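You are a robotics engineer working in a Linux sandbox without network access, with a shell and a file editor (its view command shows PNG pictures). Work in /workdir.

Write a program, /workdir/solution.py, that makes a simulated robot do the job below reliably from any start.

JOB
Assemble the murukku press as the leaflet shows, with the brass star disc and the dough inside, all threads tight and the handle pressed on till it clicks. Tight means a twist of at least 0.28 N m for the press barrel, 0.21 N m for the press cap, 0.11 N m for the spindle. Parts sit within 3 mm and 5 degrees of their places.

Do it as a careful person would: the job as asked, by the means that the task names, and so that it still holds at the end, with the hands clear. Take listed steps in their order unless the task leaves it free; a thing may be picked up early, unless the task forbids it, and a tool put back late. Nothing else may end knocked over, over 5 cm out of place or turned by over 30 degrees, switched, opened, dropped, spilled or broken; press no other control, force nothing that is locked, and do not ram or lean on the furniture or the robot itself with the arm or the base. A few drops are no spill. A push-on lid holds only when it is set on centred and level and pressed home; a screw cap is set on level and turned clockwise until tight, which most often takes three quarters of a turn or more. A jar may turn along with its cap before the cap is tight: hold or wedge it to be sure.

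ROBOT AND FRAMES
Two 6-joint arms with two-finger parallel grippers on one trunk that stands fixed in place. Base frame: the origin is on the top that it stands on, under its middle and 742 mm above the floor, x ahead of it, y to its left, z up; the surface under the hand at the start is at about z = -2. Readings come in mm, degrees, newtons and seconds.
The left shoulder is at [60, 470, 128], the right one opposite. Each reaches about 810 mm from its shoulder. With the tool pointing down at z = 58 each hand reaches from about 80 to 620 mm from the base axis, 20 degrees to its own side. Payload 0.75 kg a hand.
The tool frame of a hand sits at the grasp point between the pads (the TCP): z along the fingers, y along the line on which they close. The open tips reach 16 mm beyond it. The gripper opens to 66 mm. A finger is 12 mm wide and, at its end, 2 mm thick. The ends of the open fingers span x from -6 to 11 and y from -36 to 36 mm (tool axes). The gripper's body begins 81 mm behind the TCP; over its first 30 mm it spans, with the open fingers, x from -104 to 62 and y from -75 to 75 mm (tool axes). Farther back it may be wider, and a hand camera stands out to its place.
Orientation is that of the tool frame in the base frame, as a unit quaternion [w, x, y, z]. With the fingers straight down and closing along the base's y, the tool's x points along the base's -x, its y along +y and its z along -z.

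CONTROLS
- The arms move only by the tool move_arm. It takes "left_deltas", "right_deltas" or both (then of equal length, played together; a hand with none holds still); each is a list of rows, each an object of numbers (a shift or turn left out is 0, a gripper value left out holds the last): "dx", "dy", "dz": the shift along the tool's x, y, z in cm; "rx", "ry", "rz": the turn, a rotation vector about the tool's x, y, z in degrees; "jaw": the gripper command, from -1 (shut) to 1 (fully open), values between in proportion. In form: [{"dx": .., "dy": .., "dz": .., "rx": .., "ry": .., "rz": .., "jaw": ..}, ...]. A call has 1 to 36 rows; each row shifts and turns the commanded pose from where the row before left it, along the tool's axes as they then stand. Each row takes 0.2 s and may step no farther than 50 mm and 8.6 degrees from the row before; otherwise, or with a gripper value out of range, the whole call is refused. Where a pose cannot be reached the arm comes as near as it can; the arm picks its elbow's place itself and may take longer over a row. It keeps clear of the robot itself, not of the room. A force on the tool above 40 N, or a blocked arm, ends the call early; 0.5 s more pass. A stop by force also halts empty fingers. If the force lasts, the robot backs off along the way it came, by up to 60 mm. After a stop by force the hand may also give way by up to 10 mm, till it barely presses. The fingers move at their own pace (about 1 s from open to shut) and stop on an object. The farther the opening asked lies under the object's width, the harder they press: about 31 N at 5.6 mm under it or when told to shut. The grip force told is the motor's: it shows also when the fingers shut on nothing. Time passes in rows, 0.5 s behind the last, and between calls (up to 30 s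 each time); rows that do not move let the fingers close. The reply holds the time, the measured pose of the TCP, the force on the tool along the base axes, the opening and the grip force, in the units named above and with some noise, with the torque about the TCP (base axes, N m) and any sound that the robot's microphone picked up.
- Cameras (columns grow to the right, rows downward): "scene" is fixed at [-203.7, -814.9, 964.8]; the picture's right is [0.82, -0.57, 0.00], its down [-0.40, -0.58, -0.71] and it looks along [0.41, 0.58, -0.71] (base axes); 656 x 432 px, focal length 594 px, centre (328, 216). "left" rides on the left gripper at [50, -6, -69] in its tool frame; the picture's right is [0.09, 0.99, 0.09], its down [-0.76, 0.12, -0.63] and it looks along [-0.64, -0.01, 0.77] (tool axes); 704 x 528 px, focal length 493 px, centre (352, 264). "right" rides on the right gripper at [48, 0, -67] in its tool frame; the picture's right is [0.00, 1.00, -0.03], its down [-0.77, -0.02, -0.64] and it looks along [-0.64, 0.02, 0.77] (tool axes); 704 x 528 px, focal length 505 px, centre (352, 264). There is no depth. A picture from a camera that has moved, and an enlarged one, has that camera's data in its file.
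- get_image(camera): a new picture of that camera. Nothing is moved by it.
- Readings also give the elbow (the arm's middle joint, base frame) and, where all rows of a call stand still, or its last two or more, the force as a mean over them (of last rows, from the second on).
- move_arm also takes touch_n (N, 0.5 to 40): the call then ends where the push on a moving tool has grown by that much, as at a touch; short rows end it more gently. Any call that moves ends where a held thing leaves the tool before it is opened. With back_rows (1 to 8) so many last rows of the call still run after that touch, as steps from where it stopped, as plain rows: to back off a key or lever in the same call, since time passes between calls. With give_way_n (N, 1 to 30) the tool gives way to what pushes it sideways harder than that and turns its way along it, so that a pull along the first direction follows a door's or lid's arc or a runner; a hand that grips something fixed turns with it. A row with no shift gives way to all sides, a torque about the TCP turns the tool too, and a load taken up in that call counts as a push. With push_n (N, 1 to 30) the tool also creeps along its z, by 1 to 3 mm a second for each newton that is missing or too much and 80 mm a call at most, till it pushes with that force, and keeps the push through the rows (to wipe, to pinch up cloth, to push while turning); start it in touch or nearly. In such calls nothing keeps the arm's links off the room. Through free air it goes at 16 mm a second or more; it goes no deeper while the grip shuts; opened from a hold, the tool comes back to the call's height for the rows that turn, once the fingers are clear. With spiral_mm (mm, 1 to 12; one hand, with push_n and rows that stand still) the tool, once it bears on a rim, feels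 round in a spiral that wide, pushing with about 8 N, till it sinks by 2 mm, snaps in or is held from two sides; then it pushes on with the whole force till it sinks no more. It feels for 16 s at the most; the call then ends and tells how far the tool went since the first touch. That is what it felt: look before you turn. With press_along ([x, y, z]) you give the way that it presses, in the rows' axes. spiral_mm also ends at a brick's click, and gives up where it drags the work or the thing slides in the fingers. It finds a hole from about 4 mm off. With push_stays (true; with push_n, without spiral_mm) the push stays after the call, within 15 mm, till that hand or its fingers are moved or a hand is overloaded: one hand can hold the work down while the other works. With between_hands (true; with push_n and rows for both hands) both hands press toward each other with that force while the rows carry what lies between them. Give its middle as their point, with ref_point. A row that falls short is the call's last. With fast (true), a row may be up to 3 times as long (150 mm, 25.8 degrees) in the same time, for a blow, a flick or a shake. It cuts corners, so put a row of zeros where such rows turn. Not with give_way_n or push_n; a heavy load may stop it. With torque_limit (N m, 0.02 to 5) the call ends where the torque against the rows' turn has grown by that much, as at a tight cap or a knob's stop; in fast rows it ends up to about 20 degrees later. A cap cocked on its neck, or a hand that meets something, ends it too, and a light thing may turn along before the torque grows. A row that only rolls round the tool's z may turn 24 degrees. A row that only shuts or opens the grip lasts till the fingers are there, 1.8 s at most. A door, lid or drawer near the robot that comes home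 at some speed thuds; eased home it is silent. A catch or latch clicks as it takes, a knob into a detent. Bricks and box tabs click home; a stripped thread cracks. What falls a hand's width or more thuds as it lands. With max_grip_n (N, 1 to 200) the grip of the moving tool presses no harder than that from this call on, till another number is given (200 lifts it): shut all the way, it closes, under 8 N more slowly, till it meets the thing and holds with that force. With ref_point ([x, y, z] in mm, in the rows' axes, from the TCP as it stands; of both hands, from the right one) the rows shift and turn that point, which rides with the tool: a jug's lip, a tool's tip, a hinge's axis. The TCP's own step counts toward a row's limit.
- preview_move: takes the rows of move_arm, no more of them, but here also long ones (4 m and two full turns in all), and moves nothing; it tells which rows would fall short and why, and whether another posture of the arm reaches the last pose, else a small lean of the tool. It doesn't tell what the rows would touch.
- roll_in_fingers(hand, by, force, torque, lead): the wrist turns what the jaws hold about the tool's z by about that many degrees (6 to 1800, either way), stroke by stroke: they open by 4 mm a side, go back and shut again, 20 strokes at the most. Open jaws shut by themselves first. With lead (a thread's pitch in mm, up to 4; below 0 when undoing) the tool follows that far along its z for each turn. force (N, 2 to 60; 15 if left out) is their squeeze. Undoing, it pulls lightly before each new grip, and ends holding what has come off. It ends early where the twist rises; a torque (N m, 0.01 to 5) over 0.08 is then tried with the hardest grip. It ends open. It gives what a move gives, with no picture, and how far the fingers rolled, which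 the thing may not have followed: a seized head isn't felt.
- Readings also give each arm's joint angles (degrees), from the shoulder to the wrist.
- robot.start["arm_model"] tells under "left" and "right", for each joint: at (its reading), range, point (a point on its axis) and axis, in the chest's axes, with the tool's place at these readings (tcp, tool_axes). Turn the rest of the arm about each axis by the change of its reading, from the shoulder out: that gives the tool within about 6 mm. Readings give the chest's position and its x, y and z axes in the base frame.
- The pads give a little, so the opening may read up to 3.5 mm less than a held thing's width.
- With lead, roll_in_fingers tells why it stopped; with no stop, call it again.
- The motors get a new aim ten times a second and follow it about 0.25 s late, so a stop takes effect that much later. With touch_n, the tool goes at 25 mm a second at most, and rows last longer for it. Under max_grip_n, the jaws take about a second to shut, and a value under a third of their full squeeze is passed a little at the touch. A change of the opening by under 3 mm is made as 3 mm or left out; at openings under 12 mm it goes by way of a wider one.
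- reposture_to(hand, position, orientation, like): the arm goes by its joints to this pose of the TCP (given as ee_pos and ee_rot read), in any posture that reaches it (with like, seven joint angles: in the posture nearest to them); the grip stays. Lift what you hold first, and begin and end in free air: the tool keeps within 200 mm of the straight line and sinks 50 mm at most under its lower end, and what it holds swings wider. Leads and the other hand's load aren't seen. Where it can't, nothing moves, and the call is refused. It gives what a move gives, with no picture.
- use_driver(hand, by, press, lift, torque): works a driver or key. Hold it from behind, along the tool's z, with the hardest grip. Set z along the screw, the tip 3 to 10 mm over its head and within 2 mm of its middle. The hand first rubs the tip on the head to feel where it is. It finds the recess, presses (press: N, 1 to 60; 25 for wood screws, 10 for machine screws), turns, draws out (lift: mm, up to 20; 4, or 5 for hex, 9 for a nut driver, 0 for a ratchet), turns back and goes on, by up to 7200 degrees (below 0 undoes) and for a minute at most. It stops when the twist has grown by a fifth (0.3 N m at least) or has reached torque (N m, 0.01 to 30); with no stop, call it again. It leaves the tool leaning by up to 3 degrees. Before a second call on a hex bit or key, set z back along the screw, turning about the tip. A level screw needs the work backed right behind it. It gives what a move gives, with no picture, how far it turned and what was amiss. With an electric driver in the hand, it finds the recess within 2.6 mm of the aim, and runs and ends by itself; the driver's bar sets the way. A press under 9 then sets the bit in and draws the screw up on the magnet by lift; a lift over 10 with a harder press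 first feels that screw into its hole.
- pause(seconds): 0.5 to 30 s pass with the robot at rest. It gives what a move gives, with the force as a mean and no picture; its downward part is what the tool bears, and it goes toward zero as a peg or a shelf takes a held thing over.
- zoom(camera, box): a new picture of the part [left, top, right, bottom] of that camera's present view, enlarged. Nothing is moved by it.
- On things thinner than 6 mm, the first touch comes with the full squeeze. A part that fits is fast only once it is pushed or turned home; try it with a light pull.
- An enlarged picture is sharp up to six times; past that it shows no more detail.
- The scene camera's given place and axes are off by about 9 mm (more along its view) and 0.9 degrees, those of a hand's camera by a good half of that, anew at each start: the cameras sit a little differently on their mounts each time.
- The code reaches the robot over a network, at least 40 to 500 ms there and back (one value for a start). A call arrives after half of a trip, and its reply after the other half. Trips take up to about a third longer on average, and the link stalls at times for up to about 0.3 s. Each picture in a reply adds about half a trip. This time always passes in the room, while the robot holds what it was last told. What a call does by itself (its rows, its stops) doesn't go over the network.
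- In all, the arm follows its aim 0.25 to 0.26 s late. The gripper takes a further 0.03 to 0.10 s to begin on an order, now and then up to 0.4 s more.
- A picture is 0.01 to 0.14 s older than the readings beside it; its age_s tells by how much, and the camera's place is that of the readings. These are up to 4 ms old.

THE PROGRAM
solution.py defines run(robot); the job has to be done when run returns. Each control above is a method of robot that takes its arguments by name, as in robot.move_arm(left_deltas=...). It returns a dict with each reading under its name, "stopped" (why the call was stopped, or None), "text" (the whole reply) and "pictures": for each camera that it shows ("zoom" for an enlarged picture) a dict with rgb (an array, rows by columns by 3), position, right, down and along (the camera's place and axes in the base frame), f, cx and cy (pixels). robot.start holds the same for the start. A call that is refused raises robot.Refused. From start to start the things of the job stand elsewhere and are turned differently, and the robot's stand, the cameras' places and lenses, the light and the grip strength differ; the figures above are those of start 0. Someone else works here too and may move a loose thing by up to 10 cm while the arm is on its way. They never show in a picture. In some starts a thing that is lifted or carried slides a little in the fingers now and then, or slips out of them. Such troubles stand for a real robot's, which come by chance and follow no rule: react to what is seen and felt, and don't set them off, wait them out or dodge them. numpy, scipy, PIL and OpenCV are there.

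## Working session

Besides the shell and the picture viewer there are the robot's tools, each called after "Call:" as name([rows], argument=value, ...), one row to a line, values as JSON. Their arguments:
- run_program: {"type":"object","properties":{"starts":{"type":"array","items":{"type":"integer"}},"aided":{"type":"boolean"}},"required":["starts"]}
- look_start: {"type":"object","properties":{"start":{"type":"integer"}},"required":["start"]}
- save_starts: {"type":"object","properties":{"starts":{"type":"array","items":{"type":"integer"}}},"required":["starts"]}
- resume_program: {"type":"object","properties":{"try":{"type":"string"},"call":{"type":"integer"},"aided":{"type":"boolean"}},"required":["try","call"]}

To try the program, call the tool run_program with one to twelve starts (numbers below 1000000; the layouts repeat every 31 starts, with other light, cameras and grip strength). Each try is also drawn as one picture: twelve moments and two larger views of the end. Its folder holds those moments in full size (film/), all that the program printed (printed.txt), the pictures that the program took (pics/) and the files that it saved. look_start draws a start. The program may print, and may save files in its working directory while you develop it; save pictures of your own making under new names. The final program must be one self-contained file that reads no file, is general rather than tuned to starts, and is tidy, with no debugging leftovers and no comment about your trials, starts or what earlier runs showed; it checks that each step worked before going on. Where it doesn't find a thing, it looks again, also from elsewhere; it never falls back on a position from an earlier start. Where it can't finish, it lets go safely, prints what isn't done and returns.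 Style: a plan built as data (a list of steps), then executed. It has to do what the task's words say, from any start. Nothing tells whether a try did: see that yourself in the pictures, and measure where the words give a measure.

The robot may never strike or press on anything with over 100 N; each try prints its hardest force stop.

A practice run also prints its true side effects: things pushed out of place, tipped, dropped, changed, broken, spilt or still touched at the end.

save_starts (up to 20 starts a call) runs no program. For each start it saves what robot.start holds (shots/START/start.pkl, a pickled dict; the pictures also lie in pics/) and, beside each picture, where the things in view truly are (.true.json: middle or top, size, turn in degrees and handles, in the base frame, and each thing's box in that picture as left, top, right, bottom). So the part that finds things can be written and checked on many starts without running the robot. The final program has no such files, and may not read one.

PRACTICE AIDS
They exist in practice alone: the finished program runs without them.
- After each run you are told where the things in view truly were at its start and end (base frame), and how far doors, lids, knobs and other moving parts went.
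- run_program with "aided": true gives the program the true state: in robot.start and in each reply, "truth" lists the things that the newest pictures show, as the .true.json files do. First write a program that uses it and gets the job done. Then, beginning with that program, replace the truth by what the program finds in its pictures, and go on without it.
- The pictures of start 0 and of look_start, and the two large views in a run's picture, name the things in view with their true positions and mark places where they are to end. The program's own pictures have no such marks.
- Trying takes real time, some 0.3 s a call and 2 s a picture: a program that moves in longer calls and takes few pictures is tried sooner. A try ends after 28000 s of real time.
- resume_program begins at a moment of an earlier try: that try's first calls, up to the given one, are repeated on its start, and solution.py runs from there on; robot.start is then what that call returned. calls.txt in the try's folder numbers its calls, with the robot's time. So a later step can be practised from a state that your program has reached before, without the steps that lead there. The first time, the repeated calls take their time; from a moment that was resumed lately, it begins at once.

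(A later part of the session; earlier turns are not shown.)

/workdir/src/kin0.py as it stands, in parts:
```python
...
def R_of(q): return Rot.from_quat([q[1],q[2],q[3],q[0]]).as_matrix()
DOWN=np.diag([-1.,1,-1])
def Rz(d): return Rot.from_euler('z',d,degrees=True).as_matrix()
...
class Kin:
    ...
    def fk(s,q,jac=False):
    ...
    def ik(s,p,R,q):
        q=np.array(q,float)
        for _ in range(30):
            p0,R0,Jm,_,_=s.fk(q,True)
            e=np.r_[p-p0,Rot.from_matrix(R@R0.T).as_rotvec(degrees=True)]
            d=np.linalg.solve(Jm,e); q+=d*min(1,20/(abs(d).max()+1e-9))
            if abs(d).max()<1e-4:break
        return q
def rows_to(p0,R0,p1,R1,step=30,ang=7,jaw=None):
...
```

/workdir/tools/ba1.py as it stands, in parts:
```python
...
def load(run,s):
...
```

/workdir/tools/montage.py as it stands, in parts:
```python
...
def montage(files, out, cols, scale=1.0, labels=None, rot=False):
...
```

```bash
cd /workdir; sed -i "s/for use in(.*/blocks['bt']=lambda r:r['B'][:,:3];blocks['br']=lambda r:r['B'][:,3:5];blocks['g3']=lambda r:(r['Jc']*r['g'])[:,1:3]\n        for use in(['off','mount','bt'],['off','mount','bt','br'],['off','mount','bt','g3'],['off','mount','bt','grav'],['off','mount','bt','grav','br']):/" tools/errm.py; python3 tools/errm.py
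```

```text
== left 18 tip err mean [ 1.78 -0.37 -2.37] [2.06 3.22 2.56] rot [ 3.26 -3.2   2.19] [1.   0.81 0.54]
chi 1.48 [0.49 0.47 0.36 0.09 0.13 0.09]  off[ 1.11  0.27 -0.17 -4.08 -0.67  1.62] mount[ 2.86 -0.09  0.24 -0.09  0.01 -1.62] bt[-3.39 -4.7  -0.35]
chi 1.12 [0.49 0.36 0.24 0.08 0.11 0.08]  off[ 1.1   0.1   0.05 -3.82 -0.81  1.61] mount[ 2.77 -0.01  0.37 -0.04  0.05 -1.61] bt[-2.16 -3.73  0.26] br[ 0.3  -0.19]
chi 1.40 [0.47 0.42 0.29 0.09 0.12 0.1 ]  off[ 1.14  0.06 -1.15 -4.1  -0.64  1.63] mount[ 2.73 -0.12  0.76 -0.07  0.05 -1.63] bt[-3.08 -4.76 -0.17] g3[0.03 0.32]
chi 1.38 [0.48 0.43 0.27 0.09 0.12 0.1 ]  off[ 1.15  0.05 -1.5  -4.08 -0.68  1.64] mount[ 2.75 -0.06  0.61 -0.09  0.05 -1.64] bt[-3.09 -4.74 -0.37] grav[ 0.03  0.42  0.06 -0.33]
chi 1.10 [0.49 0.36 0.22 0.07 0.11 0.08]  off[ 1.12  0.04 -0.25 -3.82 -0.81  1.62] mount[ 2.77  0.04  0.4  -0.05  0.07 -1.62] bt[-1.91 -3.91  0.02] grav[ 0.01  0.1   0.13 -0.2 ] br[ 0.24 -0.23]
== right 23 tip err mean [-3.85  1.21 -1.14] [2.24 2.38 0.56] rot [ 1.74 -0.94 -0.13] [0.41 0.33 0.19]
chi 1.08 [0.57 0.39 0.24 0.06 0.11 0.04]  off[-0.07 -0.42  0.45  0.48 -1.94  0.04] mount[ 4.11  0.   -0.79 -0.26 -0.04  0.04] bt[-3.84 -0.98 -1.88]
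chi 0.95 [0.55 0.35 0.16 0.06 0.1  0.04]  off[-0.05 -0.33  0.43  0.39 -1.96  0.05] mount[ 4.   -0.03 -0.47 -0.23 -0.03  0.05] bt[-4.32 -0.78 -1.4 ] br[0.12 0.04]
chi 0.99 [0.57 0.39 0.18 0.07 0.1  0.04]  off[-0.09 -0.3   1.79  0.48 -2.03  0.03] mount[ 4.14 -0.06 -1.29 -0.25 -0.06  0.03] bt[-3.87 -0.89 -1.83] g3[-0.03 -0.38]
chi 0.98 [0.58 0.38 0.17 0.06 0.1  0.04]  off[-0.1  -0.28  1.95  0.48 -1.99  0.02] mount[ 4.16 -0.06 -1.19 -0.25 -0.06  0.03] bt[-3.9  -0.84 -1.9 ] grav[-0.03 -0.44 -0.08  0.17]
chi 0.94 [0.56 0.36 0.15 0.06 0.1  0.04]  off[-0.06 -0.33  1.05  0.41 -1.97  0.04] mount[ 4.08 -0.04 -0.68 -0.23 -0.04  0.05] bt[-4.09 -0.71 -1.55] grav[-0.   -0.18  0.02  0.06] br[0.1  0.03]
== left 21 tip err mean [ 1.36  3.69 -0.76] [1.95 1.78 3.14] rot [ 3.51 -1.14 -2.44] [0.26 0.92 0.53]
chi 1.13 [0.29 0.22 0.38 0.05 0.06 0.04]  off[ 1.24  0.24 -0.3  -3.78  1.8  -0.74] mount[ 2.92 -0.33 -0.16  0.18 -0.04  0.74] bt[ 4.53 -3.91 -0.94]
chi 0.78 [0.31 0.2  0.14 0.04 0.06 0.04]  off[ 1.19  0.19 -0.25 -3.59  1.73 -0.76] mount[ 2.77 -0.25  0.06  0.21 -0.01  0.76] bt[ 4.87 -3.18 -0.48] br[ 0.22 -0.14]
chi 1.03 [0.29 0.25 0.3  0.04 0.06 0.04]  off[ 1.23  0.21 -1.76 -3.8   1.84 -0.74] mount[ 2.8  -0.37  0.43  0.19 -0.02  0.74] bt[ 4.2  -3.79 -0.51] g3[0.02 0.42]
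chi 1.01 [0.28 0.25 0.29 0.04 0.06 0.04]  off[ 1.24  0.18 -2.07 -3.78  1.81 -0.74] mount[ 2.8  -0.33  0.44  0.18 -0.02  0.74] bt[ 4.26 -3.71 -0.49] grav[ 0.02  0.52  0.08 -0.24]
chi 0.76 [0.3  0.22 0.14 0.03 0.06 0.04]  off[ 1.19  0.25 -0.7  -3.59  1.72 -0.76] mount[ 2.73 -0.25  0.04  0.2  -0.02  0.76] bt[ 4.66 -3.02 -0.37] grav[-0.    0.12 -0.02 -0.17] br[ 0.23 -0.12]
== right 30 tip err mean [-1.43  2.73 -1.01] [1.22 3.47 1.1 ] rot [-0.76 -2.56 -1.51] [0.84 0.47 0.25]
chi 1.02 [0.33 0.27 0.23 0.06 0.08 0.02]  off[ 0.59  0.24 -0.44 -2.08 -1.36  1.08] mount[3.04 0.47 0.33 0.12 0.08 1.08] bt[-6.86  2.28 -1.36]
chi 0.80 [0.33 0.31 0.17 0.05 0.07 0.02]  off[ 0.58  0.01 -0.42 -2.   -1.35  1.07] mount[ 3.19  0.53 -0.01  0.1   0.03  1.08] bt[-6.62  1.9  -1.6 ] br[-0.23  0.12]
chi 0.93 [0.31 0.29 0.21 0.06 0.07 0.02]  off[ 0.63  0.05 -0.86 -2.09 -1.32  1.1 ] mount[3.06 0.53 0.44 0.1  0.1  1.1 ] bt[-6.48  2.32 -1.54] g3[0.03 0.13]
chi 0.89 [0.32 0.29 0.21 0.05 0.06 0.02]  off[ 0.65 -0.01 -0.88 -2.09 -1.35  1.11] mount[3.13 0.53 0.82 0.1  0.11 1.11] bt[-6.24  2.37 -1.07] grav[0.04 0.16 0.44 0.02]
chi 0.80 [0.33 0.31 0.17 0.06 0.06 0.02]  off[ 0.59 -0.01 -0.37 -2.01 -1.36  1.08] mount[ 3.21  0.53 -0.11  0.1   0.03  1.08] bt[-6.51  1.93 -1.67] grav[ 0.   -0.01  0.04 -0.08] br[-0.22  0.11]
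```

```bash
cd /workdir; cat > tools/layouts.py <<'E'
exec(open('/workdir/src/kin0.py').read())
import json,cv2,sys
sys.path.insert(0,'tools');from montage import montage
ims=[]
for s in range(31):
    T={}
    for ss in(s,s+31):
      for c in ['scene','left','right']:
        try:
            for t in json.load(open(f'shots/{ss}/pics/000_{c}.true.json'))['things']: T[t['name']]=t
        except FileNotFoundError: pass
    im=np.full((270,400,3),40,np.uint8);k=.4
    px=lambda p:(int(200-p[1]*k),int(250-p[0]*k))
    sc=T['press tripod']['size'][0]/146.7
    for n,t in T.items():
        if 'size' not in t: continue
        c=np.array(t['centre']);R=Rz(t['yaw'])
        if n=='press tripod':
            c=c+R@[0,-18.3*sc,0];cv2.circle(im,px(c),int(36*sc*k),(255,200,0),1);tc=c
            for a in(90,210,330): cv2.circle(im,px(c+R@Rz(a)@[73*sc,0,0]),4,(255,200,0),-1)
        elif t['size'][0]==t['size'][1]: cv2.circle(im,px(c),int(t['size'][0]/2*k),(255,255,255) if n=='spindle' else (200,160,0),-1)
        else: cv2.polylines(im,[np.array([px(c+R@(np.array([a,b,0])*t['size'])/2) for a,b in((1,1),(1,-1),(-1,-1),(-1,1))])],True,(200,200,200))
    z=T['press tripod']['foot_top_z'][0]
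    rr=np.sqrt(591**2-(243*sc+19+z+72)**2);rl=np.sqrt(591**2-(157*sc+5+z+72)**2)
    cv2.circle(im,px([60,-470]),int(rr*k),(255,80,80),1);cv2.circle(im,px([60,470]),int(rl*k),(80,160,255),1);cv2.circle(im,px([0,0]),20,(150,150,150),-1)
    ims.append(im[:,30:370])
    extra=[n for n in T if n not in('press tripod','star disc','dough roll','piston','press barrel','press cap','spindle','wooden handle','disc tray','noodle disc','spindle tray','murukku press leaflet')]
    if extra: print(s,[(n,T[n]['centre']) for n in extra])
montage(ims,'tmp/m.png',6)
L=pickle.load(open('runs/005_start11/log.pkl','rb'))
print(sorted([(o['left_joint angles'][3],o['left_joint angles'][5]) for o in L])[:6])
print([o['text'][:300] for o in L if o['left_joint angles'][3]<15][:2])
E
python3 tools/layouts.py
```

```text
8 [('napkin', [250.0, -510.0, 15.0])]
[(37.6, 113.5), (47.0, 108.3), (49.0, 117.8), (53.4, 125.2), (54.6, 117.4), (58.1, 118.2)]
[]
```

View /workdir/tmp/m.png

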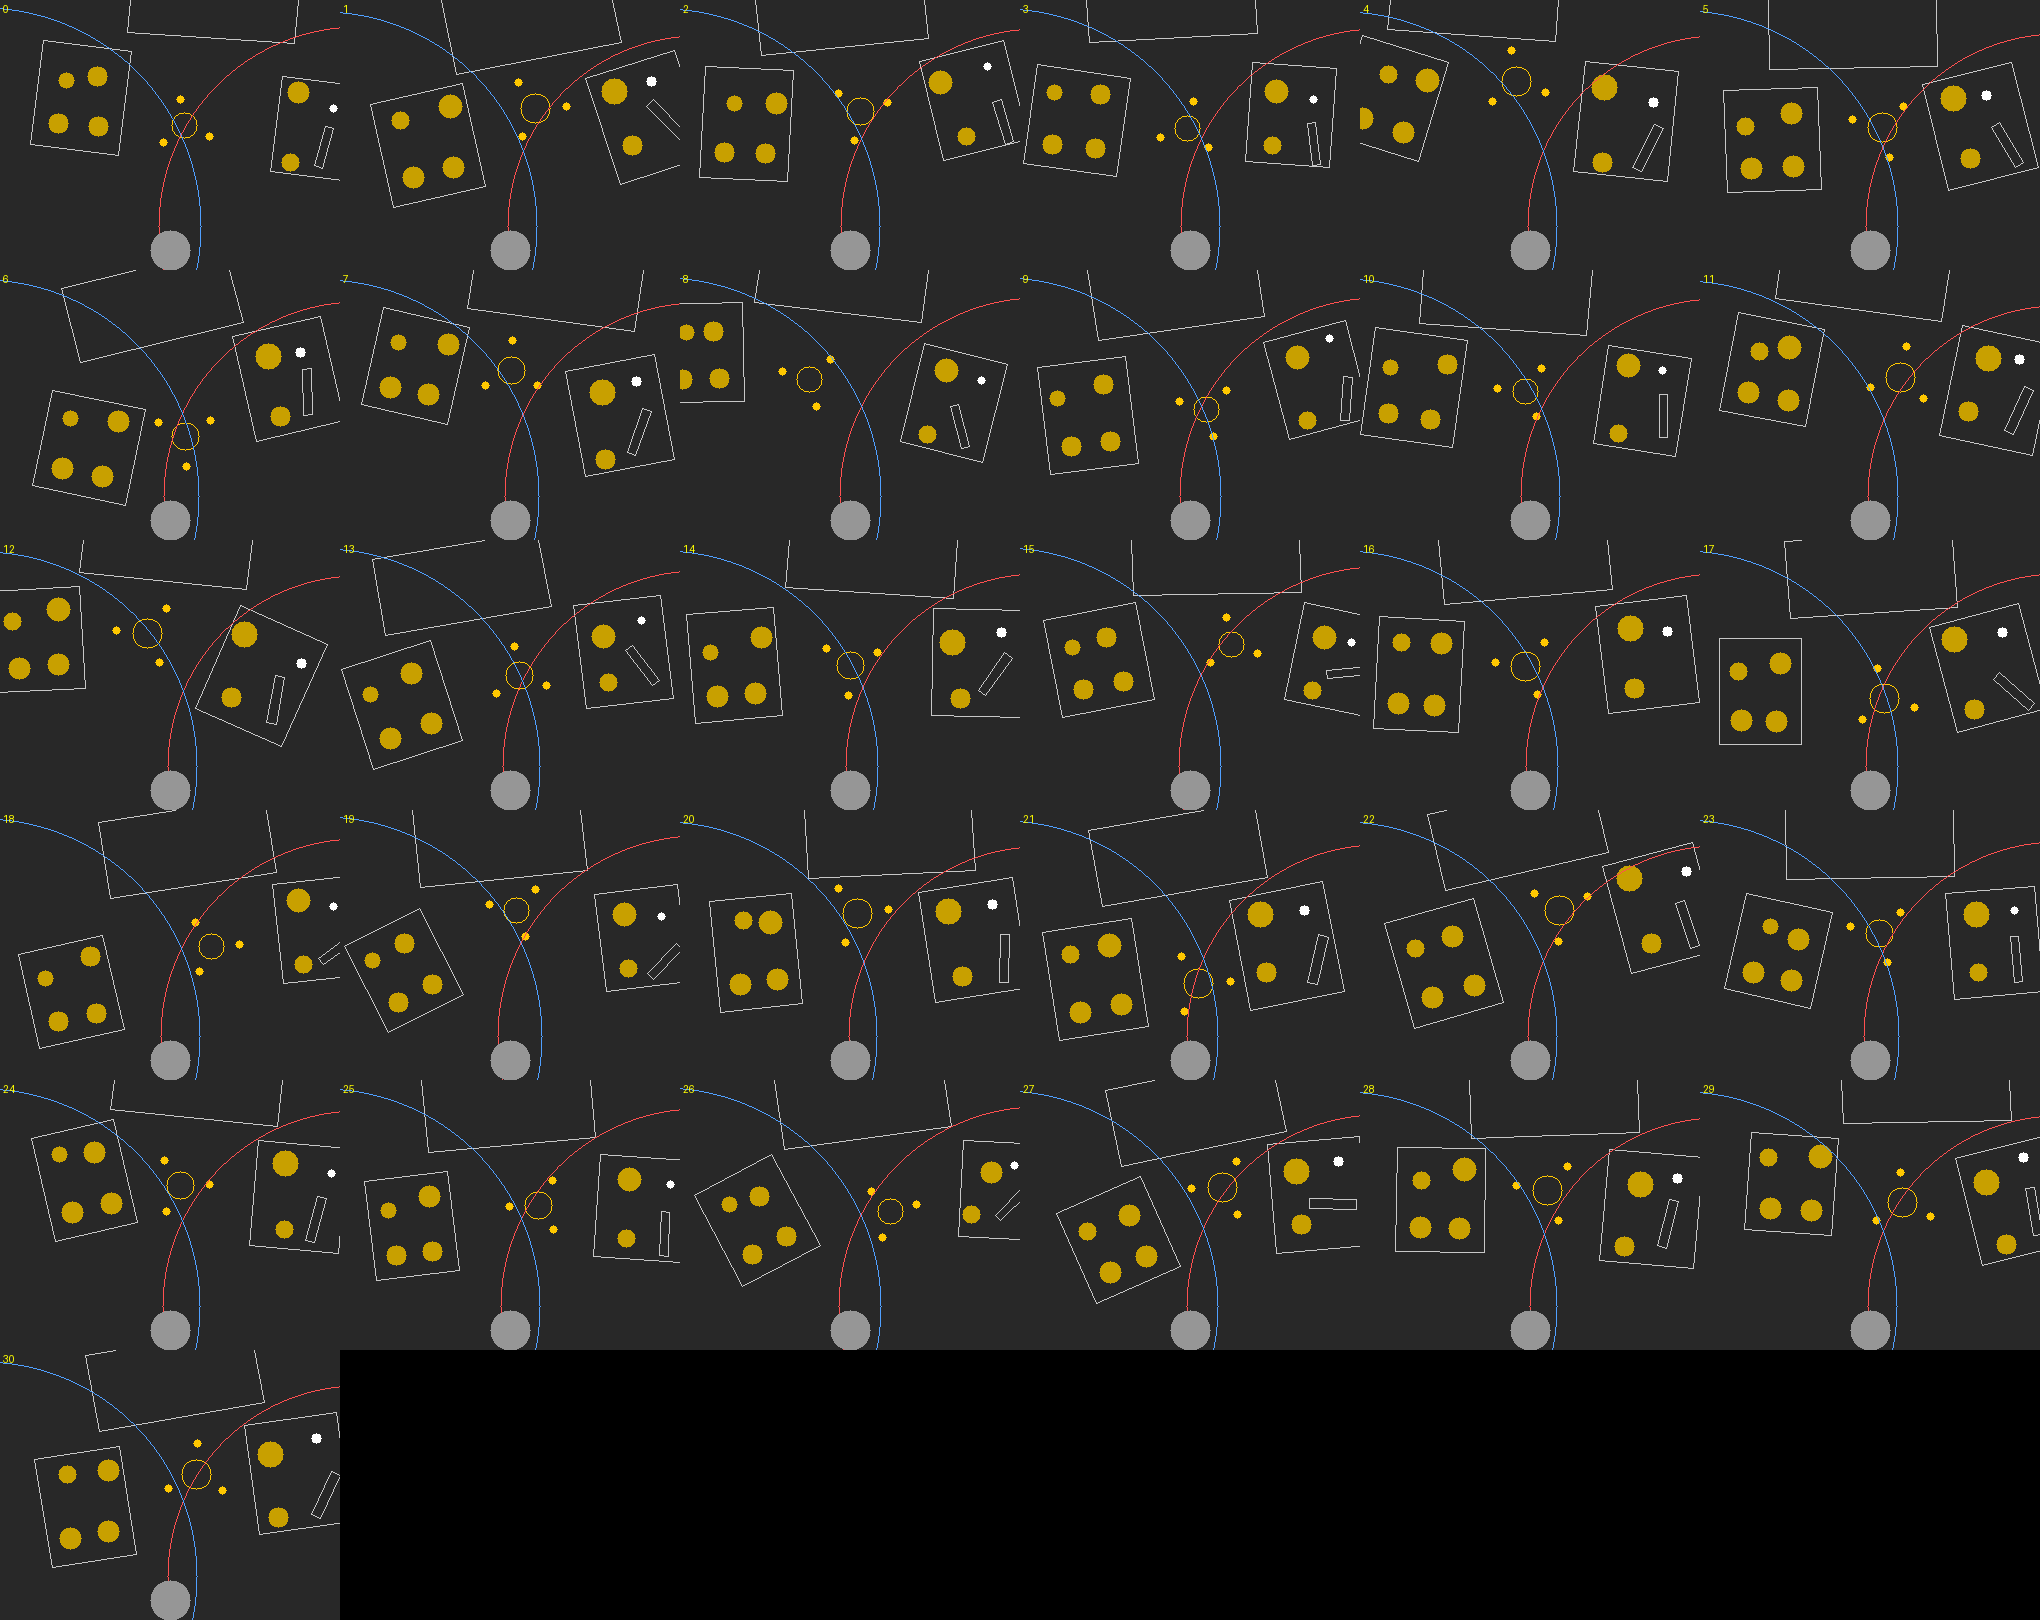

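```bash
cd /workdir; cat src/kin0.py > solution.py; cat >> solution.py <<'E'
import os
def run(robot):
    print(os.getcwd(),os.path.exists('/workdir/tmp/ba.pkl'))
    s=robot.start;h='right'
    K=Kin(s['arm_model'][h])
    short=lambda o:{k:v for k,v in o.items() if not k.startswith(('left','chest','truth','pictures','text','right_elbow'))}
    print('PREV',robot.preview_move(right_deltas=[{'dx':0}])['text'])
    print('PREV',robot.preview_move(right_deltas=[{'dx':-100}])['text'])
    print('PREV',robot.preview_move(right_deltas=[{'dx':20,'dy':10}])['text'])
    q=np.array(s[h+'_joint angles'])[J]
    def read(o): return K.ik(np.array(o[h+'_ee_pos']),R_of(o[h+'_ee_rot']),np.array(o[h+'_joint angles'])[J])
    def quat(R): return np.roll(Rot.from_matrix(R).as_quat(),1).tolist()
    R0=Rz(70)@DOWN;p0=np.array([190,-40,180.])
    o=robot.reposture_to(hand=h,position=p0.tolist(),orientation=quat(R0));print(short(o))
    st={'aim':K.ik(p0,R0,q),'q':read(o)}
    def send(aims,**kw):
        rows=[]
        for a in aims:
            rows+=rows_to(*K.fk(st['aim']),*K.fk(a),step=48,ang=8.4);st['aim']=a
        o=robot.move_arm(right_deltas=rows,**kw);st['q']=read(o);return o
    LAG=np.array([.08,.88,.33,.1,.15,.15])
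    rng=np.random.default_rng(0)
    for mode in('plain','ff','ffslow','down','dither1','dither2','dither3'):
        E=[]
        for i in range(14):
            p=p0+np.r_[rng.uniform(-3,3,2),0];qd=K.ik(p,R0,q)
            if mode=='plain': aims=[qd]
            if mode=='ff': aims=[qd+LAG*np.clip((qd-st['q'])*10,-1,1)]
            if mode=='ffslow':
                a=qd+LAG*np.clip((qd-st['q'])*10,-1,1);aims=[st['aim']+(a-st['aim'])*f for f in np.linspace(.1,1,10)]
            if mode=='down':
                d=np.array([.5,1,1,1,1,1.]);aims=[qd-d-LAG]*2+[qd+LAG-d*f for f in np.linspace(1,0,8)]
            if mode=='dither1': aims=[qd+np.array([.6,2,1,1,1,1])*f*(-1)**k for k,f in enumerate(np.linspace(1,0,12))]
            if mode=='dither2': aims=[qd+np.array([.5,1.8,.9,.8,.8,.8])*f*(-1)**(k//2) for k,f in enumerate(np.linspace(1,0,24))]
            if mode=='dither3':
                b=LAG*[0,1,1,0,0,0]*np.clip((qd-st['q'])*10,-1,1);aims=[qd+b+np.array([.6,0,0,1,1,1])*f*(-1)**k for k,f in enumerate(np.linspace(1,0,16))]
            o=send(aims+aims[-1:]);E.append(np.r_[st['q']-qd,o[h+'_ee_pos']-p])
        print(mode,np.mean(E,0).round(2),np.std(E,0).round(2))
    def line(p1,n):
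        p=K.fk(st['aim'])[0];return [K.ik(p+(np.array(p1)-p)*f,R0,st['aim']) for f in np.arange(1,n+1)/n]
    robot.move_arm(right_deltas=[{'jaw':-1}])
    o=send(line([190,-60,40],6));print(short(o))
    o=send(line([190,-60,30],3));print(short(o))
    o=send(line([190,-60,-10],20),touch_n=3);print(short(o))
    o=robot.move_arm(right_deltas=[{'dz':0}]*3);print(short(o))
    for i in range(5):
        o=robot.move_arm(right_deltas=[{'dz':.2},{'dz':0},{'dz':0}]);print(short(o))
    o=robot.move_arm(right_deltas=[{'dz':-1}]*3);print(short(o))
    o=robot.move_arm(right_deltas=[{'dz':0}]*15,push_n=5);print(short(o),o['text'][:200])
    o=robot.move_arm(right_deltas=[{'dz':0}]*3);print(short(o))
    o=robot.move_arm(right_deltas=[{'dz':0}]*5,push_n=8,spiral_mm=3);print(short(o),o['text'][:200])
    o=robot.move_arm(right_deltas=[{'dz':-1}]*3);print(short(o))
E
```

```text
(no output)
```

Call:
run_program(starts=[2], aided=true)

```text
start 2: the program ran to its end; ended at 333 s after 117 calls; force stops 0; side effects: none; picture: runs/006_start2/film.png
truly, at the start (base frame, mm): press tripod middle [351.0, -43.0, 29.0], turned -161.0 degrees; star disc middle [242.0, 211.0, 5.0], turned 101.0 degrees; dough roll middle [367.0, 288.0, 24.0], turned 29.0 degrees; piston middle [285.0, -291.0, 7.0], turned 103.0 degrees; press barrel middle [366.0, 183.0, 37.0], turned -47.0 degrees; press cap middle [419.0, -227.0, 9.0], turned 124.0 degrees; spindle middle [458.0, -344.0, 44.0], turned -40.0 degrees; wooden handle middle [320.0, -383.0, 4.0], turned -164.0 degrees; disc tray middle [315.0, 259.0, -2.0], turned -93.0 degrees; noodle disc middle [243.0, 313.0, 5.0], turned -93.0 degrees; murukku press leaflet middle [604.0, 23.0, 124.0], turned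 -84.0 degrees; spindle tray middle [373.0, -309.0, 8.0], turned -76.0 degrees
truly, at the end (base frame, mm): press tripod middle [351.0, -43.0, 29.0], turned -161.0 degrees; dough roll middle [367.0, 288.0, 24.0], turned 29.0 degrees; piston middle [285.0, -291.0, 7.0], turned 103.0 degrees; press barrel middle [366.0, 183.0, 37.0], turned -47.0 degrees; press cap middle [419.0, -227.0, 9.0], turned 124.0 degrees; spindle middle [458.0, -344.0, 44.0], turned -40.0 degrees; wooden handle middle [320.0, -383.0, 4.0], turned -164.0 degrees; disc tray middle [315.0, 259.0, -2.0], turned -93.0 degrees; noodle disc middle [243.0, 313.0, 5.0], turned -93.0 degrees; spindle tray middle [373.0, -309.0, 8.0], turned -76.0 degrees; murukku press leaflet middle [604.0, 23.0, 124.0], turned -84.0 degrees
": [170.0, -170.0]}
{'stopped': None, 'time': 309.7, 'right_ee_pos': [187.1, -64.5, 13.2], 'right_ee_rot': [-0.015, -0.575, 0.818, -0.01], 'right_contact_force': [0.4, -0.9, -9.0], 'right_ft_torque': [0.3, -0.1, 0.03], 'right_opening': 0.0, 'right_grip_force': 23.3, 'right_joint angles': [72.5, 24.8, 0.0, 98.0, 0.2, 59.3, 2.1], "right joints allow a turn about the tool's z of": [170.0, -170.0]}
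{'stopped': None, 'time': 313.4, 'right_ee_pos': [189.6, -57.7, 6.3], 'right_ee_rot': [0.003, -0.575, 0.818, 0.004], 'right_contact_force': [0.9, -0.9, 7.0], 'right_mean force': [1.79, 3.54, 5.26], 'right_ft_torque': [0.18, 0.0, -0.06], 'right_opening': 0.0, 'right_grip_force': 23.1, 'right_joint angles': [72.5, 25.2, 0.0, 98.8, 0.3, 55.4, 2.1], "right joints allow a turn about the tool's z of": [170.0, -170.0]} time: 313.4
left_ee_pos: [303.9, 182.8, 246.5]
left_ee_rot: [-0.004, 0.001, 1.0, 0.004]
left_contact_force: [-2.3, 3.2, -2.5]
left_mean force: [-1.79, 2.36, -2.18]
left_ft_torque: [-0.13, -0.03, -0.02
{'stopped': None, 'time': 314.6, 'right_ee_pos': [189.6, -57.7, 6.3], 'right_ee_rot': [0.003, -0.574, 0.819, 0.005], 'right_contact_force': [1.1, -0.6, 6.3], 'right_mean force': [0.43, -0.33, 6.43], 'right_ft_torque': [-0.08, 0.0, -0.01], 'right_opening': 0.0, 'right_grip_force': 23.9, 'right_joint angles': [72.5, 25.2, 0.0, 98.8, 0.3, 55.4, 2.1], "right joints allow a turn about the tool's z of": [170.0, -170.0]}
{'stopped': None, 'time': 331.8, 'right_ee_pos': [188.7, -60.1, 6.3], 'right_ee_rot': [0.008, -0.571, 0.821, 0.009], 'right_contact_force': [-1.3, -5.3, 12.9], 'right_mean force': [-0.22, -2.45, 12.76], 'right_ft_torque': [-0.33, 0.17, 0.01], 'right_opening': 0.0, 'right_grip_force': 23.6, 'right_joint angles': [72.4, 24.5, 0.0, 100.2, 0.3, 54.1, 2.6], "right joints allow a turn about the tool's z of": [170.0, -170.0], 'the right tool went since the first touch': [-0.7, -2.5, 0.1]} time: 331.8
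left_ee_pos: [303.9, 182.7, 246.5]
left_ee_rot: [-0.004, 0.001, 1.0, 0.004]
left_contact_force: [-2.6, 2.5, -2.7]
left_mean force: [-1.64, 2.41, -2.25]
left_ft_torque: [-0.11, -0.03, -0.03
{'stopped': None, 'time': 333.1, 'right_ee_pos': [185.2, -70.3, 11.1], 'right_ee_rot': [-0.015, -0.574, 0.819, -0.008], 'right_contact_force': [0.4, 0.0, -8.3], 'right_ft_torque': [0.31, -0.09, 0.0], 'right_opening': 0.0, 'right_grip_force': 23.2, 'right_joint angles': [72.5, 24.1, 0.0, 99.7, 0.3, 58.2, 2.2], "right joints allow a turn about the tool's z of": [170.0, -170.0]}
```

```bash
cd /workdir; sed -e "s/right_//g; s/'//g; s/opening.*joint angles/q/; s/, joints allow.*\]}/}/" runs/006_start2/printed.txt | grep -v '^left_\|^ee_' | cut -c1-420
```

```text
/workdir/runs/006_start2 True
PREV every row is in reach
PREV right hand would fall short: row 1 (row 1: joint 5 at its end (1 is at the shoulder); short by 884.0 mm and 0.0 degrees; no clear posture reaches the last pose from here)
PREV every row is in reach
{stopped: None, time: 2.0, ee_pos: [191.2, -41.0, 178.5], ee_rot: [-0.002, -0.569, 0.822, -0.001], contact_force: [1.8, 1.1, 5.7], ft_torque: [-0.27, 0.05, -0.01], q: [73.0, 18.2, 0.0, 74.8, 0.0, 87.3, 3.6]}
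plain [ 0.05  0.77  0.31 -0.03  0.04  0.17 -0.49 -0.55 -7.58] [0.13 0.43 0.36 0.03 0.19 0.16 1.11 0.99 2.1 ]
ff [ 0.07  0.93  0.14 -0.03  0.15  0.08 -0.53 -0.11 -7.96] [0.11 0.28 0.18 0.04 0.1  0.21 0.83 0.65 1.83]
ffslow [ 0.13  0.59  0.15 -0.01  0.07  0.21 -1.01 -0.03 -5.42] [0.1  0.39 0.29 0.06 0.17 0.22 0.76 0.84 3.49]
down [  0.1    0.87   1.12   0.1   -0.63   0.38  -1.51  -1.04 -12.66] [0.08 0.3  0.59 0.09 0.4  0.17 0.25 1.32 1.08]
dither1 [  0.16   0.98   1.82  -0.02  -1.17   0.52  -1.8   -1.83 -17.14] [0.12 0.26 0.29 0.08 0.18 0.14 0.94 0.84 2.32]
dither2 [  0.07   0.89   1.64   0.09  -1.     0.19  -1.43  -1.83 -15.46] [0.07 0.23 0.18 0.12 0.19 0.23 0.54 0.56 1.5 ]
dither3 [ -0.08   0.71   1.02   0.27  -0.84  -0.19  -0.39  -0.3  -10.91] [0.08 0.3  0.25 0.1  0.16 0.14 0.62 0.61 2.76]
{stopped: None, time: 296.6, ee_pos: [187.5, -60.9, 37.4], ee_rot: [-0.004, -0.575, 0.818, -0.001], contact_force: [0.6, 2.6, 5.9], ft_torque: [-0.32, 0.01, 0.03], q: [72.6, 22.1, 0.0, 97.1, 0.2, 61.2, 2.3], "right joints allow a turn about the tools z of": [170.0, -170.0]}
{stopped: None, time: 297.8, ee_pos: [188.1, -60.1, 26.3], ee_rot: [-0.003, -0.575, 0.818, 0.0], contact_force: [-0.3, 1.9, 5.5], ft_torque: [-0.31, 0.04, 0.04], q: [72.6, 23.3, 0.0, 97.6, 0.2, 59.5, 2.2], "right joints allow a turn about the tools z of": [170.0, -170.0]}
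{stopped: "stopped in row 12 (right hand): the force on the tool changed by as much as was asked; the commanded pose now lies on the rows line, as far along as the tool got", time: 301.0, ee_pos: [188.3, -61.0, 6.4], ee_rot: [-0.003, -0.575, 0.818, 0.0], contact_force: [-1.7, -6.3, -0.7], ft_torque: [0.38, -0.01, -0.02], q: [72.5, 25.2, 0.0, 98.9, 0.2, 56.2, 2.1], "right joints allow a turn about the tools z of": [17
{stopped: None, time: 302.2, ee_pos: [188.3, -61.0, 6.4], ee_rot: [-0.003, -0.575, 0.818, 0.0], contact_force: [-2.5, -6.4, -0.2], mean force: [-1.81, -5.8, -0.22], ft_torque: [0.33, -0.08, -0.06], q: [72.5, 25.2, 0.0, 98.9, 0.2, 56.2, 2.1], "right joints allow a turn about the tools z of": [170.0, -170.0]}
{stopped: None, time: 303.4, ee_pos: [188.3, -61.0, 6.4], ee_rot: [-0.003, -0.575, 0.818, 0.0], contact_force: [-1.7, -4.1, 1.8], mean force: [-0.89, -4.64, 1.83], ft_torque: [-0.05, 0.0, 0.0], q: [72.5, 25.2, 0.0, 98.9, 0.2, 56.2, 2.1], "right joints allow a turn about the tools z of": [170.0, -170.0]}
{stopped: None, time: 304.7, ee_pos: [188.3, -61.0, 6.4], ee_rot: [-0.003, -0.575, 0.818, 0.0], contact_force: [-0.7, -3.9, 5.2], mean force: [-1.03, -3.99, 4.78], ft_torque: [-0.26, 0.0, 0.0], q: [72.5, 25.2, 0.0, 98.9, 0.2, 56.2, 2.1], "right joints allow a turn about the tools z of": [170.0, -170.0]}
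{stopped: None, time: 306.0, ee_pos: [188.3, -61.0, 6.4], ee_rot: [-0.003, -0.575, 0.818, 0.0], contact_force: [-2.6, -8.8, 7.0], mean force: [-2.47, -8.04, 7.16], ft_torque: [-0.42, 0.13, 0.03], q: [72.5, 25.2, 0.0, 98.9, 0.2, 56.2, 2.1], "right joints allow a turn about the tools z of": [170.0, -170.0]}
{stopped: None, time: 307.2, ee_pos: [188.4, -60.9, 6.4], ee_rot: [-0.003, -0.575, 0.818, 0.0], contact_force: [-2.6, -8.9, 8.8], mean force: [-1.86, -8.84, 9.18], ft_torque: [-0.5, 0.15, -0.01], q: [72.5, 25.2, 0.0, 98.9, 0.2, 56.2, 2.1], "right joints allow a turn about the tools z of": [170.0, -170.0]}
{stopped: None, time: 308.4, ee_pos: [188.4, -60.9, 6.4], ee_rot: [-0.003, -0.575, 0.818, 0.0], contact_force: [-2.6, -8.7, 12.7], mean force: [-2.47, -8.76, 12.36], ft_torque: [-0.57, 0.13, 0.07], q: [72.5, 25.2, 0.0, 98.9, 0.2, 56.2, 2.1], "right joints allow a turn about the tools z of": [170.0, -170.0]}
{stopped: None, time: 309.7, ee_pos: [187.1, -64.5, 13.2], ee_rot: [-0.015, -0.575, 0.818, -0.01], contact_force: [0.4, -0.9, -9.0], ft_torque: [0.3, -0.1, 0.03], q: [72.5, 24.8, 0.0, 98.0, 0.2, 59.3, 2.1], "right joints allow a turn about the tools z of": [170.0, -170.0]}
{stopped: None, time: 313.4, ee_pos: [189.6, -57.7, 6.3], ee_rot: [0.003, -0.575, 0.818, 0.004], contact_force: [0.9, -0.9, 7.0], mean force: [1.79, 3.54, 5.26], ft_torque: [0.18, 0.0, -0.06], q: [72.5, 25.2, 0.0, 98.8, 0.3, 55.4, 2.1], "right joints allow a turn about the tools z of": [170.0, -170.0]} time: 313.4
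{stopped: None, time: 314.6, ee_pos: [189.6, -57.7, 6.3], ee_rot: [0.003, -0.574, 0.819, 0.005], contact_force: [1.1, -0.6, 6.3], mean force: [0.43, -0.33, 6.43], ft_torque: [-0.08, 0.0, -0.01], q: [72.5, 25.2, 0.0, 98.8, 0.3, 55.4, 2.1], "right joints allow a turn about the tools z of": [170.0, -170.0]}
{stopped: None, time: 331.8, ee_pos: [188.7, -60.1, 6.3], ee_rot: [0.008, -0.571, 0.821, 0.009], contact_force: [-1.3, -5.3, 12.9], mean force: [-0.22, -2.45, 12.76], ft_torque: [-0.33, 0.17, 0.01], q: [72.4, 24.5, 0.0, 100.2, 0.3, 54.1, 2.6], "right joints allow a turn about the tools z of": [170.0, -170.0], the right tool went since the first touch: [-0.7, -2.5, 0.1]} time: 331.8
{stopped: None, time: 333.1, ee_pos: [185.2, -70.3, 11.1], ee_rot: [-0.015, -0.574, 0.819, -0.008], contact_force: [0.4, 0.0, -8.3], ft_torque: [0.31, -0.09, 0.0], q: [72.5, 24.1, 0.0, 99.7, 0.3, 58.2, 2.2], "right joints allow a turn about the tools z of": [170.0, -170.0]}
```

```bash
cd /workdir; python3 - <<'E'
exec(open('src/kin0.py').read())
np.set_printoptions(suppress=True,linewidth=200,precision=2)
for run in ['005_start2','005_start11']:
  L=pickle.load(open(f'runs/{run}/log.pkl','rb'))
  K={h:Kin(L[0]['arm_model'][h]) for h in('left','right')}
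  A=[];B=[];tg=[]
  for o in L[1:]:
    h,p,R=o['cmd'];q=np.array(o[h+'_joint angles'])[J]
    if h!='right' or not o['tag'].startswith('fric'): continue
    qc=K[h].ik(p,R,q); qr=(q+K[h].ik(np.array(o[h+'_ee_pos']),R_of(o[h+'_ee_rot']),q))/2
    Jm=K[h].fk(q,True)[2]
    tau=Jm[:3].T@np.array(o[h+'_mean force'])*180/np.pi/1000+Jm[3:].T@np.array(o[h+'_ft_torque'])
    A.append(qr-qc);B.append(tau);tg.append(int(o['tag'][-1]))
  A=np.array(A);B=np.array(B);tg=np.array(tg)
  for j in range(6):
    c=np.polyfit(B[:,j],A[:,j],1);print(j,'deg per Nm, bias',c,'res',np.std(A[:,j]-np.polyval(c,B[:,j])).round(3))
    if run=='005_start2':print('   ',A[tg==j,j],'\n   ',B[tg==j,j])
E
```

```text
0 deg per Nm, bias [ 0.07 -0.02] res 0.085
    [-0.14 -0.15  0.13  0.05  0.09  0.01  0.11  0.12  0.12 -0.18  0.01 -0.08 -0.15 -0.04] 
    [-0.16 -0.32  0.37  0.25  0.44  0.33  0.26  0.24  0.09  0.01 -0.35 -0.18 -0.32 -0.28]
1 deg per Nm, bias [ 0.45 -0.1 ] res 0.461
    [-0.84 -0.65 -0.36 -0.05  0.24  0.53  1.15  1.36  1.26  0.88  0.58  0.3  -0.31 -0.72] 
    [-0.76 -0.26 -0.03  0.16  0.32  1.18  2.15  1.98  1.22  0.27  0.59 -0.36 -0.74 -0.62]
2 deg per Nm, bias [ 0.04 -0.  ] res 0.141
    [-0.52  0.03  0.33  0.44  0.68  0.44  0.53  0.44  0.13 -0.18  0.1  -0.02 -0.37 -0.07] 
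    [-1.77 -2.07  3.39  4.23  4.21  4.37  4.25  4.28  4.31 -0.38 -2.17 -1.05 -1.87 -2.25]
3 deg per Nm, bias [ 0.43 -0.04] res 0.122
    [-0.18 -0.48 -0.18 -0.08  0.22  0.26  0.05  0.26  0.06 -0.27 -0.57 -0.11 -0.02 -0.43] 
    [ 0.02 -0.09 -0.04  0.14  0.1   0.    0.12  0.11 -0.08 -0.19 -0.26 -0.03  0.03 -0.23]
4 deg per Nm, bias [0.03 0.  ] res 0.179
    [-0.   -0.36 -0.06  0.24  0.36 -0.14  0.46  0.51  0.5   0.2   0.04 -0.26 -0.46 -0.43] 
    [ 1.92  0.14  0.12  1.18  0.78 -0.51  1.98  1.81  1.5   1.54  0.87 -0.03 -0.44 -0.55]
5 deg per Nm, bias [ 1.04 -0.01] res 0.172
    [-0.28 -0.59 -0.29  0.02 -0.04  0.26 -0.06  0.17 -0.03 -0.33 -0.28 -0.58 -0.35 -0.46] 
    [-0.02 -0.04 -0.03 -0.02 -0.01  0.06  0.05  0.02  0.03  0.05 -0.03 -0.03 -0.06 -0.02]
0 deg per Nm, bias [0.16 0.07] res 0.085
1 deg per Nm, bias [0.4  0.04] res 0.577
2 deg per Nm, bias [0.06 0.04] res 0.149
3 deg per Nm, bias [ 0.58 -0.15] res 0.107
4 deg per Nm, bias [ 0.01 -0.1 ] res 0.171
5 deg per Nm, bias [0.41 0.28] res 0.154
```

```bash
cd /workdir; cat src/kin0.py > solution.py; cat >> solution.py <<'E'
import sys
def run(robot):
    sys.stdout=open('out.txt','w')
    np.set_printoptions(suppress=True,linewidth=200,precision=2)
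    s=robot.start;h='right'
    K=Kin(s['arm_model'][h])
    q=np.array(s[h+'_joint angles'])[J]
    def read(o): return K.ik(np.array(o[h+'_ee_pos']),R_of(o[h+'_ee_rot']),np.array(o[h+'_joint angles'])[J])
    def quat(R): return np.roll(Rot.from_matrix(R).as_quat(),1).tolist()
    R0=Rz(70)@DOWN;p0=np.array([190,-40,180.]);q0=K.ik(p0,R0,q)
    st={}
    def reset():
        o=robot.reposture_to(hand=h,position=p0.tolist(),orientation=quat(R0));st.update(aim=q0,q=read(o))
    def send(aims,**kw):
        rows=[]
        for a in aims:
            rows+=rows_to(*K.fk(st['aim']),*K.fk(a),step=48,ang=8.4);st['aim']=a
        o=robot.move_arm(right_deltas=rows,**kw);st['q']=read(o);return o
    def line(p1,n):
        p=K.fk(st['aim'])[0];return [K.ik(p+(np.array(p1)-p)*f,R0,st['aim']) for f in np.arange(1,n+1)/n]
    def show(tag,o): print(tag,o['time'],st['q']-st['aim'],o[h+'_ee_pos']-K.fk(st['aim'])[0],o[h+'_contact_force'])
    def probe(tag):
        send(line(p0+[0,0,40],3));show(tag+' down',send(line(p0,6)));send(line(p0-[0,0,40],3));show(tag+' up  ',send(line(p0,6)))
    reset();probe('first');probe('again')
    for i in range(4): show('zero',send([q0]*(1+5*i)))
    probe('zeros')
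    for i in range(14): show('step-2',send(line(p0-[0,0,2*i+2],1)))
    for i in range(14): show('step+2',send(line(p0-[0,0,26-2*i],1)))
    probe('steps')
    for i in range(4): show('dith',send([q0+np.array([.6,2,1,1,1,1])*f*(-1)**k for k,f in enumerate(np.linspace(1,0,12))]))
    probe('dither');reset()
    for i in range(4): show('dith lin',send([K.ik(p0+np.array([5,5,20])*f*(-1)**k,R0,q0) for k,f in enumerate(np.linspace(1,0,12))]))
    probe('dither lin');reset()
    for i in range(4): show('tiny',send(line(p0+[0,0,3],30)+[q0]))
    probe('tiny');reset()
    sys.stdout.flush()
E
```

```text
(no output)
```

Call:
run_program(starts=[2], aided=true)

```text
start 2: the program ran to its end; ended at 133 s after 76 calls; force stops 0; side effects: none; picture: runs/007_start2/film.png
truly, at the start (base frame, mm): press tripod middle [351.0, -43.0, 29.0], turned -161.0 degrees; star disc middle [242.0, 211.0, 5.0], turned 101.0 degrees; dough roll middle [367.0, 288.0, 24.0], turned 29.0 degrees; piston middle [285.0, -291.0, 7.0], turned 103.0 degrees; press barrel middle [366.0, 183.0, 37.0], turned -47.0 degrees; press cap middle [419.0, -227.0, 9.0], turned 124.0 degrees; spindle middle [458.0, -344.0, 44.0], turned -40.0 degrees; wooden handle middle [320.0, -383.0, 4.0], turned -164.0 degrees; disc tray middle [315.0, 259.0, -2.0], turned -93.0 degrees; noodle disc middle [243.0, 313.0, 5.0], turned -93.0 degrees; murukku press leaflet middle [604.0, 23.0, 124.0], turned -84.0 degrees; spindle tray middle [373.0, -309.0, 8.0], turned -76.0 degrees
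truly, at the end (base frame, mm): press tripod middle [351.0, -43.0, 29.0], turned -161.0 degrees; star disc middle [242.0, 211.0, 5.0], turned 101.0 degrees; dough roll middle [367.0, 288.0, 24.0], turned 29.0 degrees; piston middle [285.0, -291.0, 7.0], turned 103.0 degrees; press barrel middle [366.0, 183.0, 37.0], turned -47.0 degrees; press cap middle [419.0, -227.0, 9.0], turned 124.0 degrees; spindle middle [458.0, -344.0, 44.0], turned -40.0 degrees; wooden handle middle [320.0, -383.0, 4.0], turned -164.0 degrees; disc tray middle [315.0, 259.0, -2.0], turned -93.0 degrees; noodle disc middle [243.0, 313.0, 5.0], turned -93.0 degrees; murukku press leaflet middle [604.0, 23.0, 124.0], turned -84.0 degrees; spindle tray middle [373.0, -309.0, 8.0], turned -76.0 degrees
```

```bash
cd /workdir; cat runs/007_start2/out.txt
```

```text
first down 4.6 [-0.01  0.25  0.23 -0.06 -0.    0.19] [ 0.1 -0.7 -3.2] [0.8, 2.1, 5.1]
first up   7.7 [ 0.18  1.55  0.83  0.01 -0.33  0.29] [ -1.6  -0.4 -16.4] [-2.3, -5.8, -6.5]
again down 10.9 [ 0.02  1.53 -0.08 -0.03  0.18  0.23] [  0.2   0.9 -11.6] [2.9, 11.4, 4.2]
again up   14.0 [ 0.06  1.52  1.32 -0.1  -0.56  0.27] [ -0.7  -1.9 -18.7] [-1.2, -4.1, -7.4]
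zero 14.8 [ 0.06  1.51  1.27 -0.1  -0.51  0.27] [ -0.7  -1.9 -18.4] [-0.9, -4.8, -7.7]
zero 16.7 [ 0.06  1.51  1.27 -0.1  -0.51  0.27] [ -0.7  -1.9 -18.4] [-0.6, -4.6, -6.8]
zero 19.5 [ 0.06  1.51  1.27 -0.1  -0.51  0.27] [ -0.7  -1.9 -18.4] [-0.8, -3.4, -7.2]
zero 23.4 [ 0.06  1.51  1.27 -0.1  -0.51  0.27] [ -0.7  -1.9 -18.4] [-0.3, -3.2, -7.5]
zeros down 26.4 [-0.14  1.53 -0.04  0.04  0.23  0.06] [  1.1   0.3 -11.8] [4.0, 12.6, 4.7]
zeros up   29.6 [-0.08  1.56  0.92  0.07 -0.35  0.03] [ -0.   -1.2 -17. ] [-1.5, -5.4, -6.9]
step-2 30.4 [-0.08  1.53  0.54  0.07  0.05  0.03] [ -0.   -1.2 -14.8] [0.8, -1.9, -4.2]
step-2 31.2 [-0.06  1.44  0.31  0.02  0.12  0.05] [  0.2  -0.7 -12.9] [2.2, 6.5, 1.3]
step-2 32.1 [-0.06  1.47 -0.05  0.04  0.29  0.04] [  0.4   0.1 -11.3] [3.9, 12.8, 4.6]
step-2 33.0 [-0.05  1.45 -0.07  0.04  0.34  0.05] [  0.3   0.  -11. ] [4.6, 11.5, 4.8]
step-2 33.8 [-0.07  1.46  0.01  0.04  0.25  0.04] [  0.4  -0.1 -11.5] [4.3, 11.9, 4.8]
step-2 34.6 [-0.04  1.35 -0.19 -0.01  0.31  0.07] [ 0.5  0.4 -9.6] [3.0, 9.9, 4.1]
step-2 35.5 [-0.05  1.32 -0.16 -0.01  0.31  0.06] [ 0.5  0.2 -9.5] [3.3, 11.6, 3.6]
step-2 36.4 [-0.02  1.28 -0.38 -0.06  0.31  0.1 ] [ 0.7  1.  -8.1] [2.1, 8.8, 4.7]
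step-2 37.2 [-0.05  1.25 -0.3   0.01  0.36  0.06] [ 0.5  0.5 -8.2] [3.1, 9.6, 4.5]
step-2 38.1 [-0.01  1.15 -0.07 -0.08  0.3   0.11] [ 0.3 -0.3 -8.6] [2.2, 10.1, 4.8]
step-2 38.9 [-0.01  1.13  0.07 -0.08  0.18  0.11] [ 0.2 -0.5 -9.2] [3.4, 11.1, 4.4]
step-2 39.8 [-0.06  1.13 -0.22  0.01  0.4   0.05] [ 0.4 -0.1 -7.7] [3.1, 8.6, 4.7]
step-2 40.6 [-0.01  1.02 -0.06 -0.06  0.25  0.11] [ 0.2 -0.3 -7.7] [2.3, 7.7, 3.9]
step-2 41.5 [-0.05  0.98 -0.21 -0.05  0.29  0.07] [ 0.6  0.1 -6.6] [1.7, 7.4, 5.4]
step+2 42.3 [-0.05  1.02  0.12 -0.05 -0.08  0.06] [ 0.6  0.  -8.6] [1.2, 4.3, 1.0]
step+2 43.1 [-0.06  1.03  0.48 -0.05 -0.46  0.06] [  0.6  -0.2 -10.6] [0.9, 1.8, -0.6]
step+2 44.0 [-0.01  1.17  0.63 -0.01 -0.33  0.1 ] [ -0.2  -1.  -12.4] [-0.8, -1.1, -3.2]
step+2 44.9 [-0.07  1.27  0.65  0.04 -0.2   0.03] [  0.   -1.5 -13.3] [-2.0, -7.4, -5.2]
step+2 45.7 [-0.02  1.21  0.97 -0.05 -0.4   0.03] [ -0.3  -2.1 -14.5] [-2.4, -7.9, -6.7]
step+2 46.6 [-0.02  1.31  0.71 -0.05 -0.23  0.03] [ -0.1  -1.5 -13.9] [-1.5, -7.4, -7.0]
step+2 47.4 [-0.08  1.32  0.96  0.02 -0.4  -0.04] [ -0.   -1.9 -15.3] [-1.1, -7.2, -5.9]
step+2 48.2 [-0.02  1.35  0.72 -0.05 -0.28  0.03] [ -0.   -1.2 -14.3] [-2.2, -7.0, -6.8]
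step+2 49.1 [-0.03  1.41  0.78  0.02 -0.31  0.01] [ -0.2  -1.2 -15.1] [-2.0, -5.9, -6.5]
step+2 50.1 [-0.05  1.42  0.7   0.02 -0.23 -0.01] [  0.   -1.1 -14.7] [-1.5, -7.7, -5.9]
step+2 51.0 [-0.05  1.47  0.75  0.   -0.18  0.06] [ -0.   -1.4 -15.4] [-1.7, -6.0, -6.4]
step+2 51.8 [-0.03  1.5   0.8   0.   -0.26  0.08] [ -0.1  -1.2 -15.9] [-1.7, -6.3, -7.4]
step+2 52.7 [-0.04  1.57  0.66  0.   -0.19  0.07] [  0.1  -0.8 -15.7] [-2.4, -6.0, -7.2]
step+2 53.5 [-0.04  1.51  0.84  0.02 -0.47  0.07] [  0.1  -0.5 -16.2] [-2.6, -6.8, -6.8]
steps down 56.6 [-0.01  1.56 -0.27 -0.03  0.34  0.1 ] [  0.5   1.  -10.8] [3.5, 11.7, 4.9]
steps up   59.7 [-0.05  1.53  0.9   0.   -0.4   0.06] [  0.1  -1.  -16.7] [-2.4, -6.1, -6.9]
dith 62.8 [ 0.23  1.4   0.71 -0.06 -0.15  0.18] [ -1.8  -0.6 -14.6] [-1.1, -5.8, -5.8]
dith 65.8 [ 0.11  1.46  0.24 -0.03 -0.07  0.16] [ -0.6   0.7 -12.7] [0.3, 2.8, -1.0]
dith 68.9 [-0.09  1.31  1.02 -0.02 -0.13 -0.13] [ -0.   -2.6 -15.5] [-0.5, -3.0, -4.6]
dith 71.9 [ 0.2   1.33  0.46 -0.13  0.07  0.25] [ -1.3  -0.6 -12.8] [-0.7, -2.8, -3.3]
dither down 75.0 [ 0.16  1.23  0.25 -0.1   0.06  0.11] [ -0.9   0.1 -10.9] [2.1, 12.3, 4.3]
dither up   78.2 [ 0.19  1.21  1.5  -0.15 -0.7   0.15] [ -1.6  -2.1 -17.3] [-1.6, -4.1, -7.0]
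dith lin 82.1 [ 0.03  1.22  0.63 -0.14  0.01 -0.01] [ -0.2  -1.5 -12.8] [-1.7, -7.8, -6.6]
dith lin 85.1 [-0.09  1.21  0.11 -0.16 -0.04 -0.13] [  1.4   0.3 -10.1] [2.9, 7.6, 2.8]
dith lin 88.2 [ 0.08  1.26  0.67 -0.12 -0.22  0.19] [ -0.4  -0.7 -13.3] [0.4, 1.7, -1.1]
dith lin 91.3 [ 0.09  1.29  0.56 -0.05 -0.06  0.14] [ -0.8  -0.7 -13. ] [1.1, 3.4, -0.2]
dither lin down 94.4 [ 0.12  1.29  0.14 -0.15 -0.15  0.08] [ -0.1   1.1 -10.9] [2.9, 10.2, 5.3]
dither lin up   97.5 [ 0.1   1.23  1.01 -0.05 -0.45  0.06] [ -1.   -1.1 -14.9] [-2.5, -7.4, -6.8]
tiny 105.4 [ 0.14  1.28  0.15 -0.1   0.11  0.19] [ -0.7   0.3 -10.8] [1.6, 9.6, 3.7]
tiny 112.2 [ 0.14  1.19  0.28 -0.1   0.07  0.19] [ -0.8  -0.1 -10.8] [-0.6, 0.3, 0.4]
tiny 119.1 [ 0.14  1.22  0.37 -0.1  -0.05  0.19] [ -0.8   0.  -11.5] [2.4, 12.1, 4.8]
tiny 126.0 [ 0.09  1.25  0.32 -0.05  0.22  0.14] [ -0.8  -0.8 -11.4] [-0.7, 0.5, -0.5]
tiny down 129.1 [ 0.16  1.26  0.   -0.15  0.02  0.12] [-0.4  1.1 -9.9] [3.4, 10.8, 4.9]
tiny up   132.2 [ 0.14  1.24  0.88 -0.12 -0.42  0.1 ] [ -0.9  -0.7 -14.3] [-3.3, -8.1, -6.2]
```

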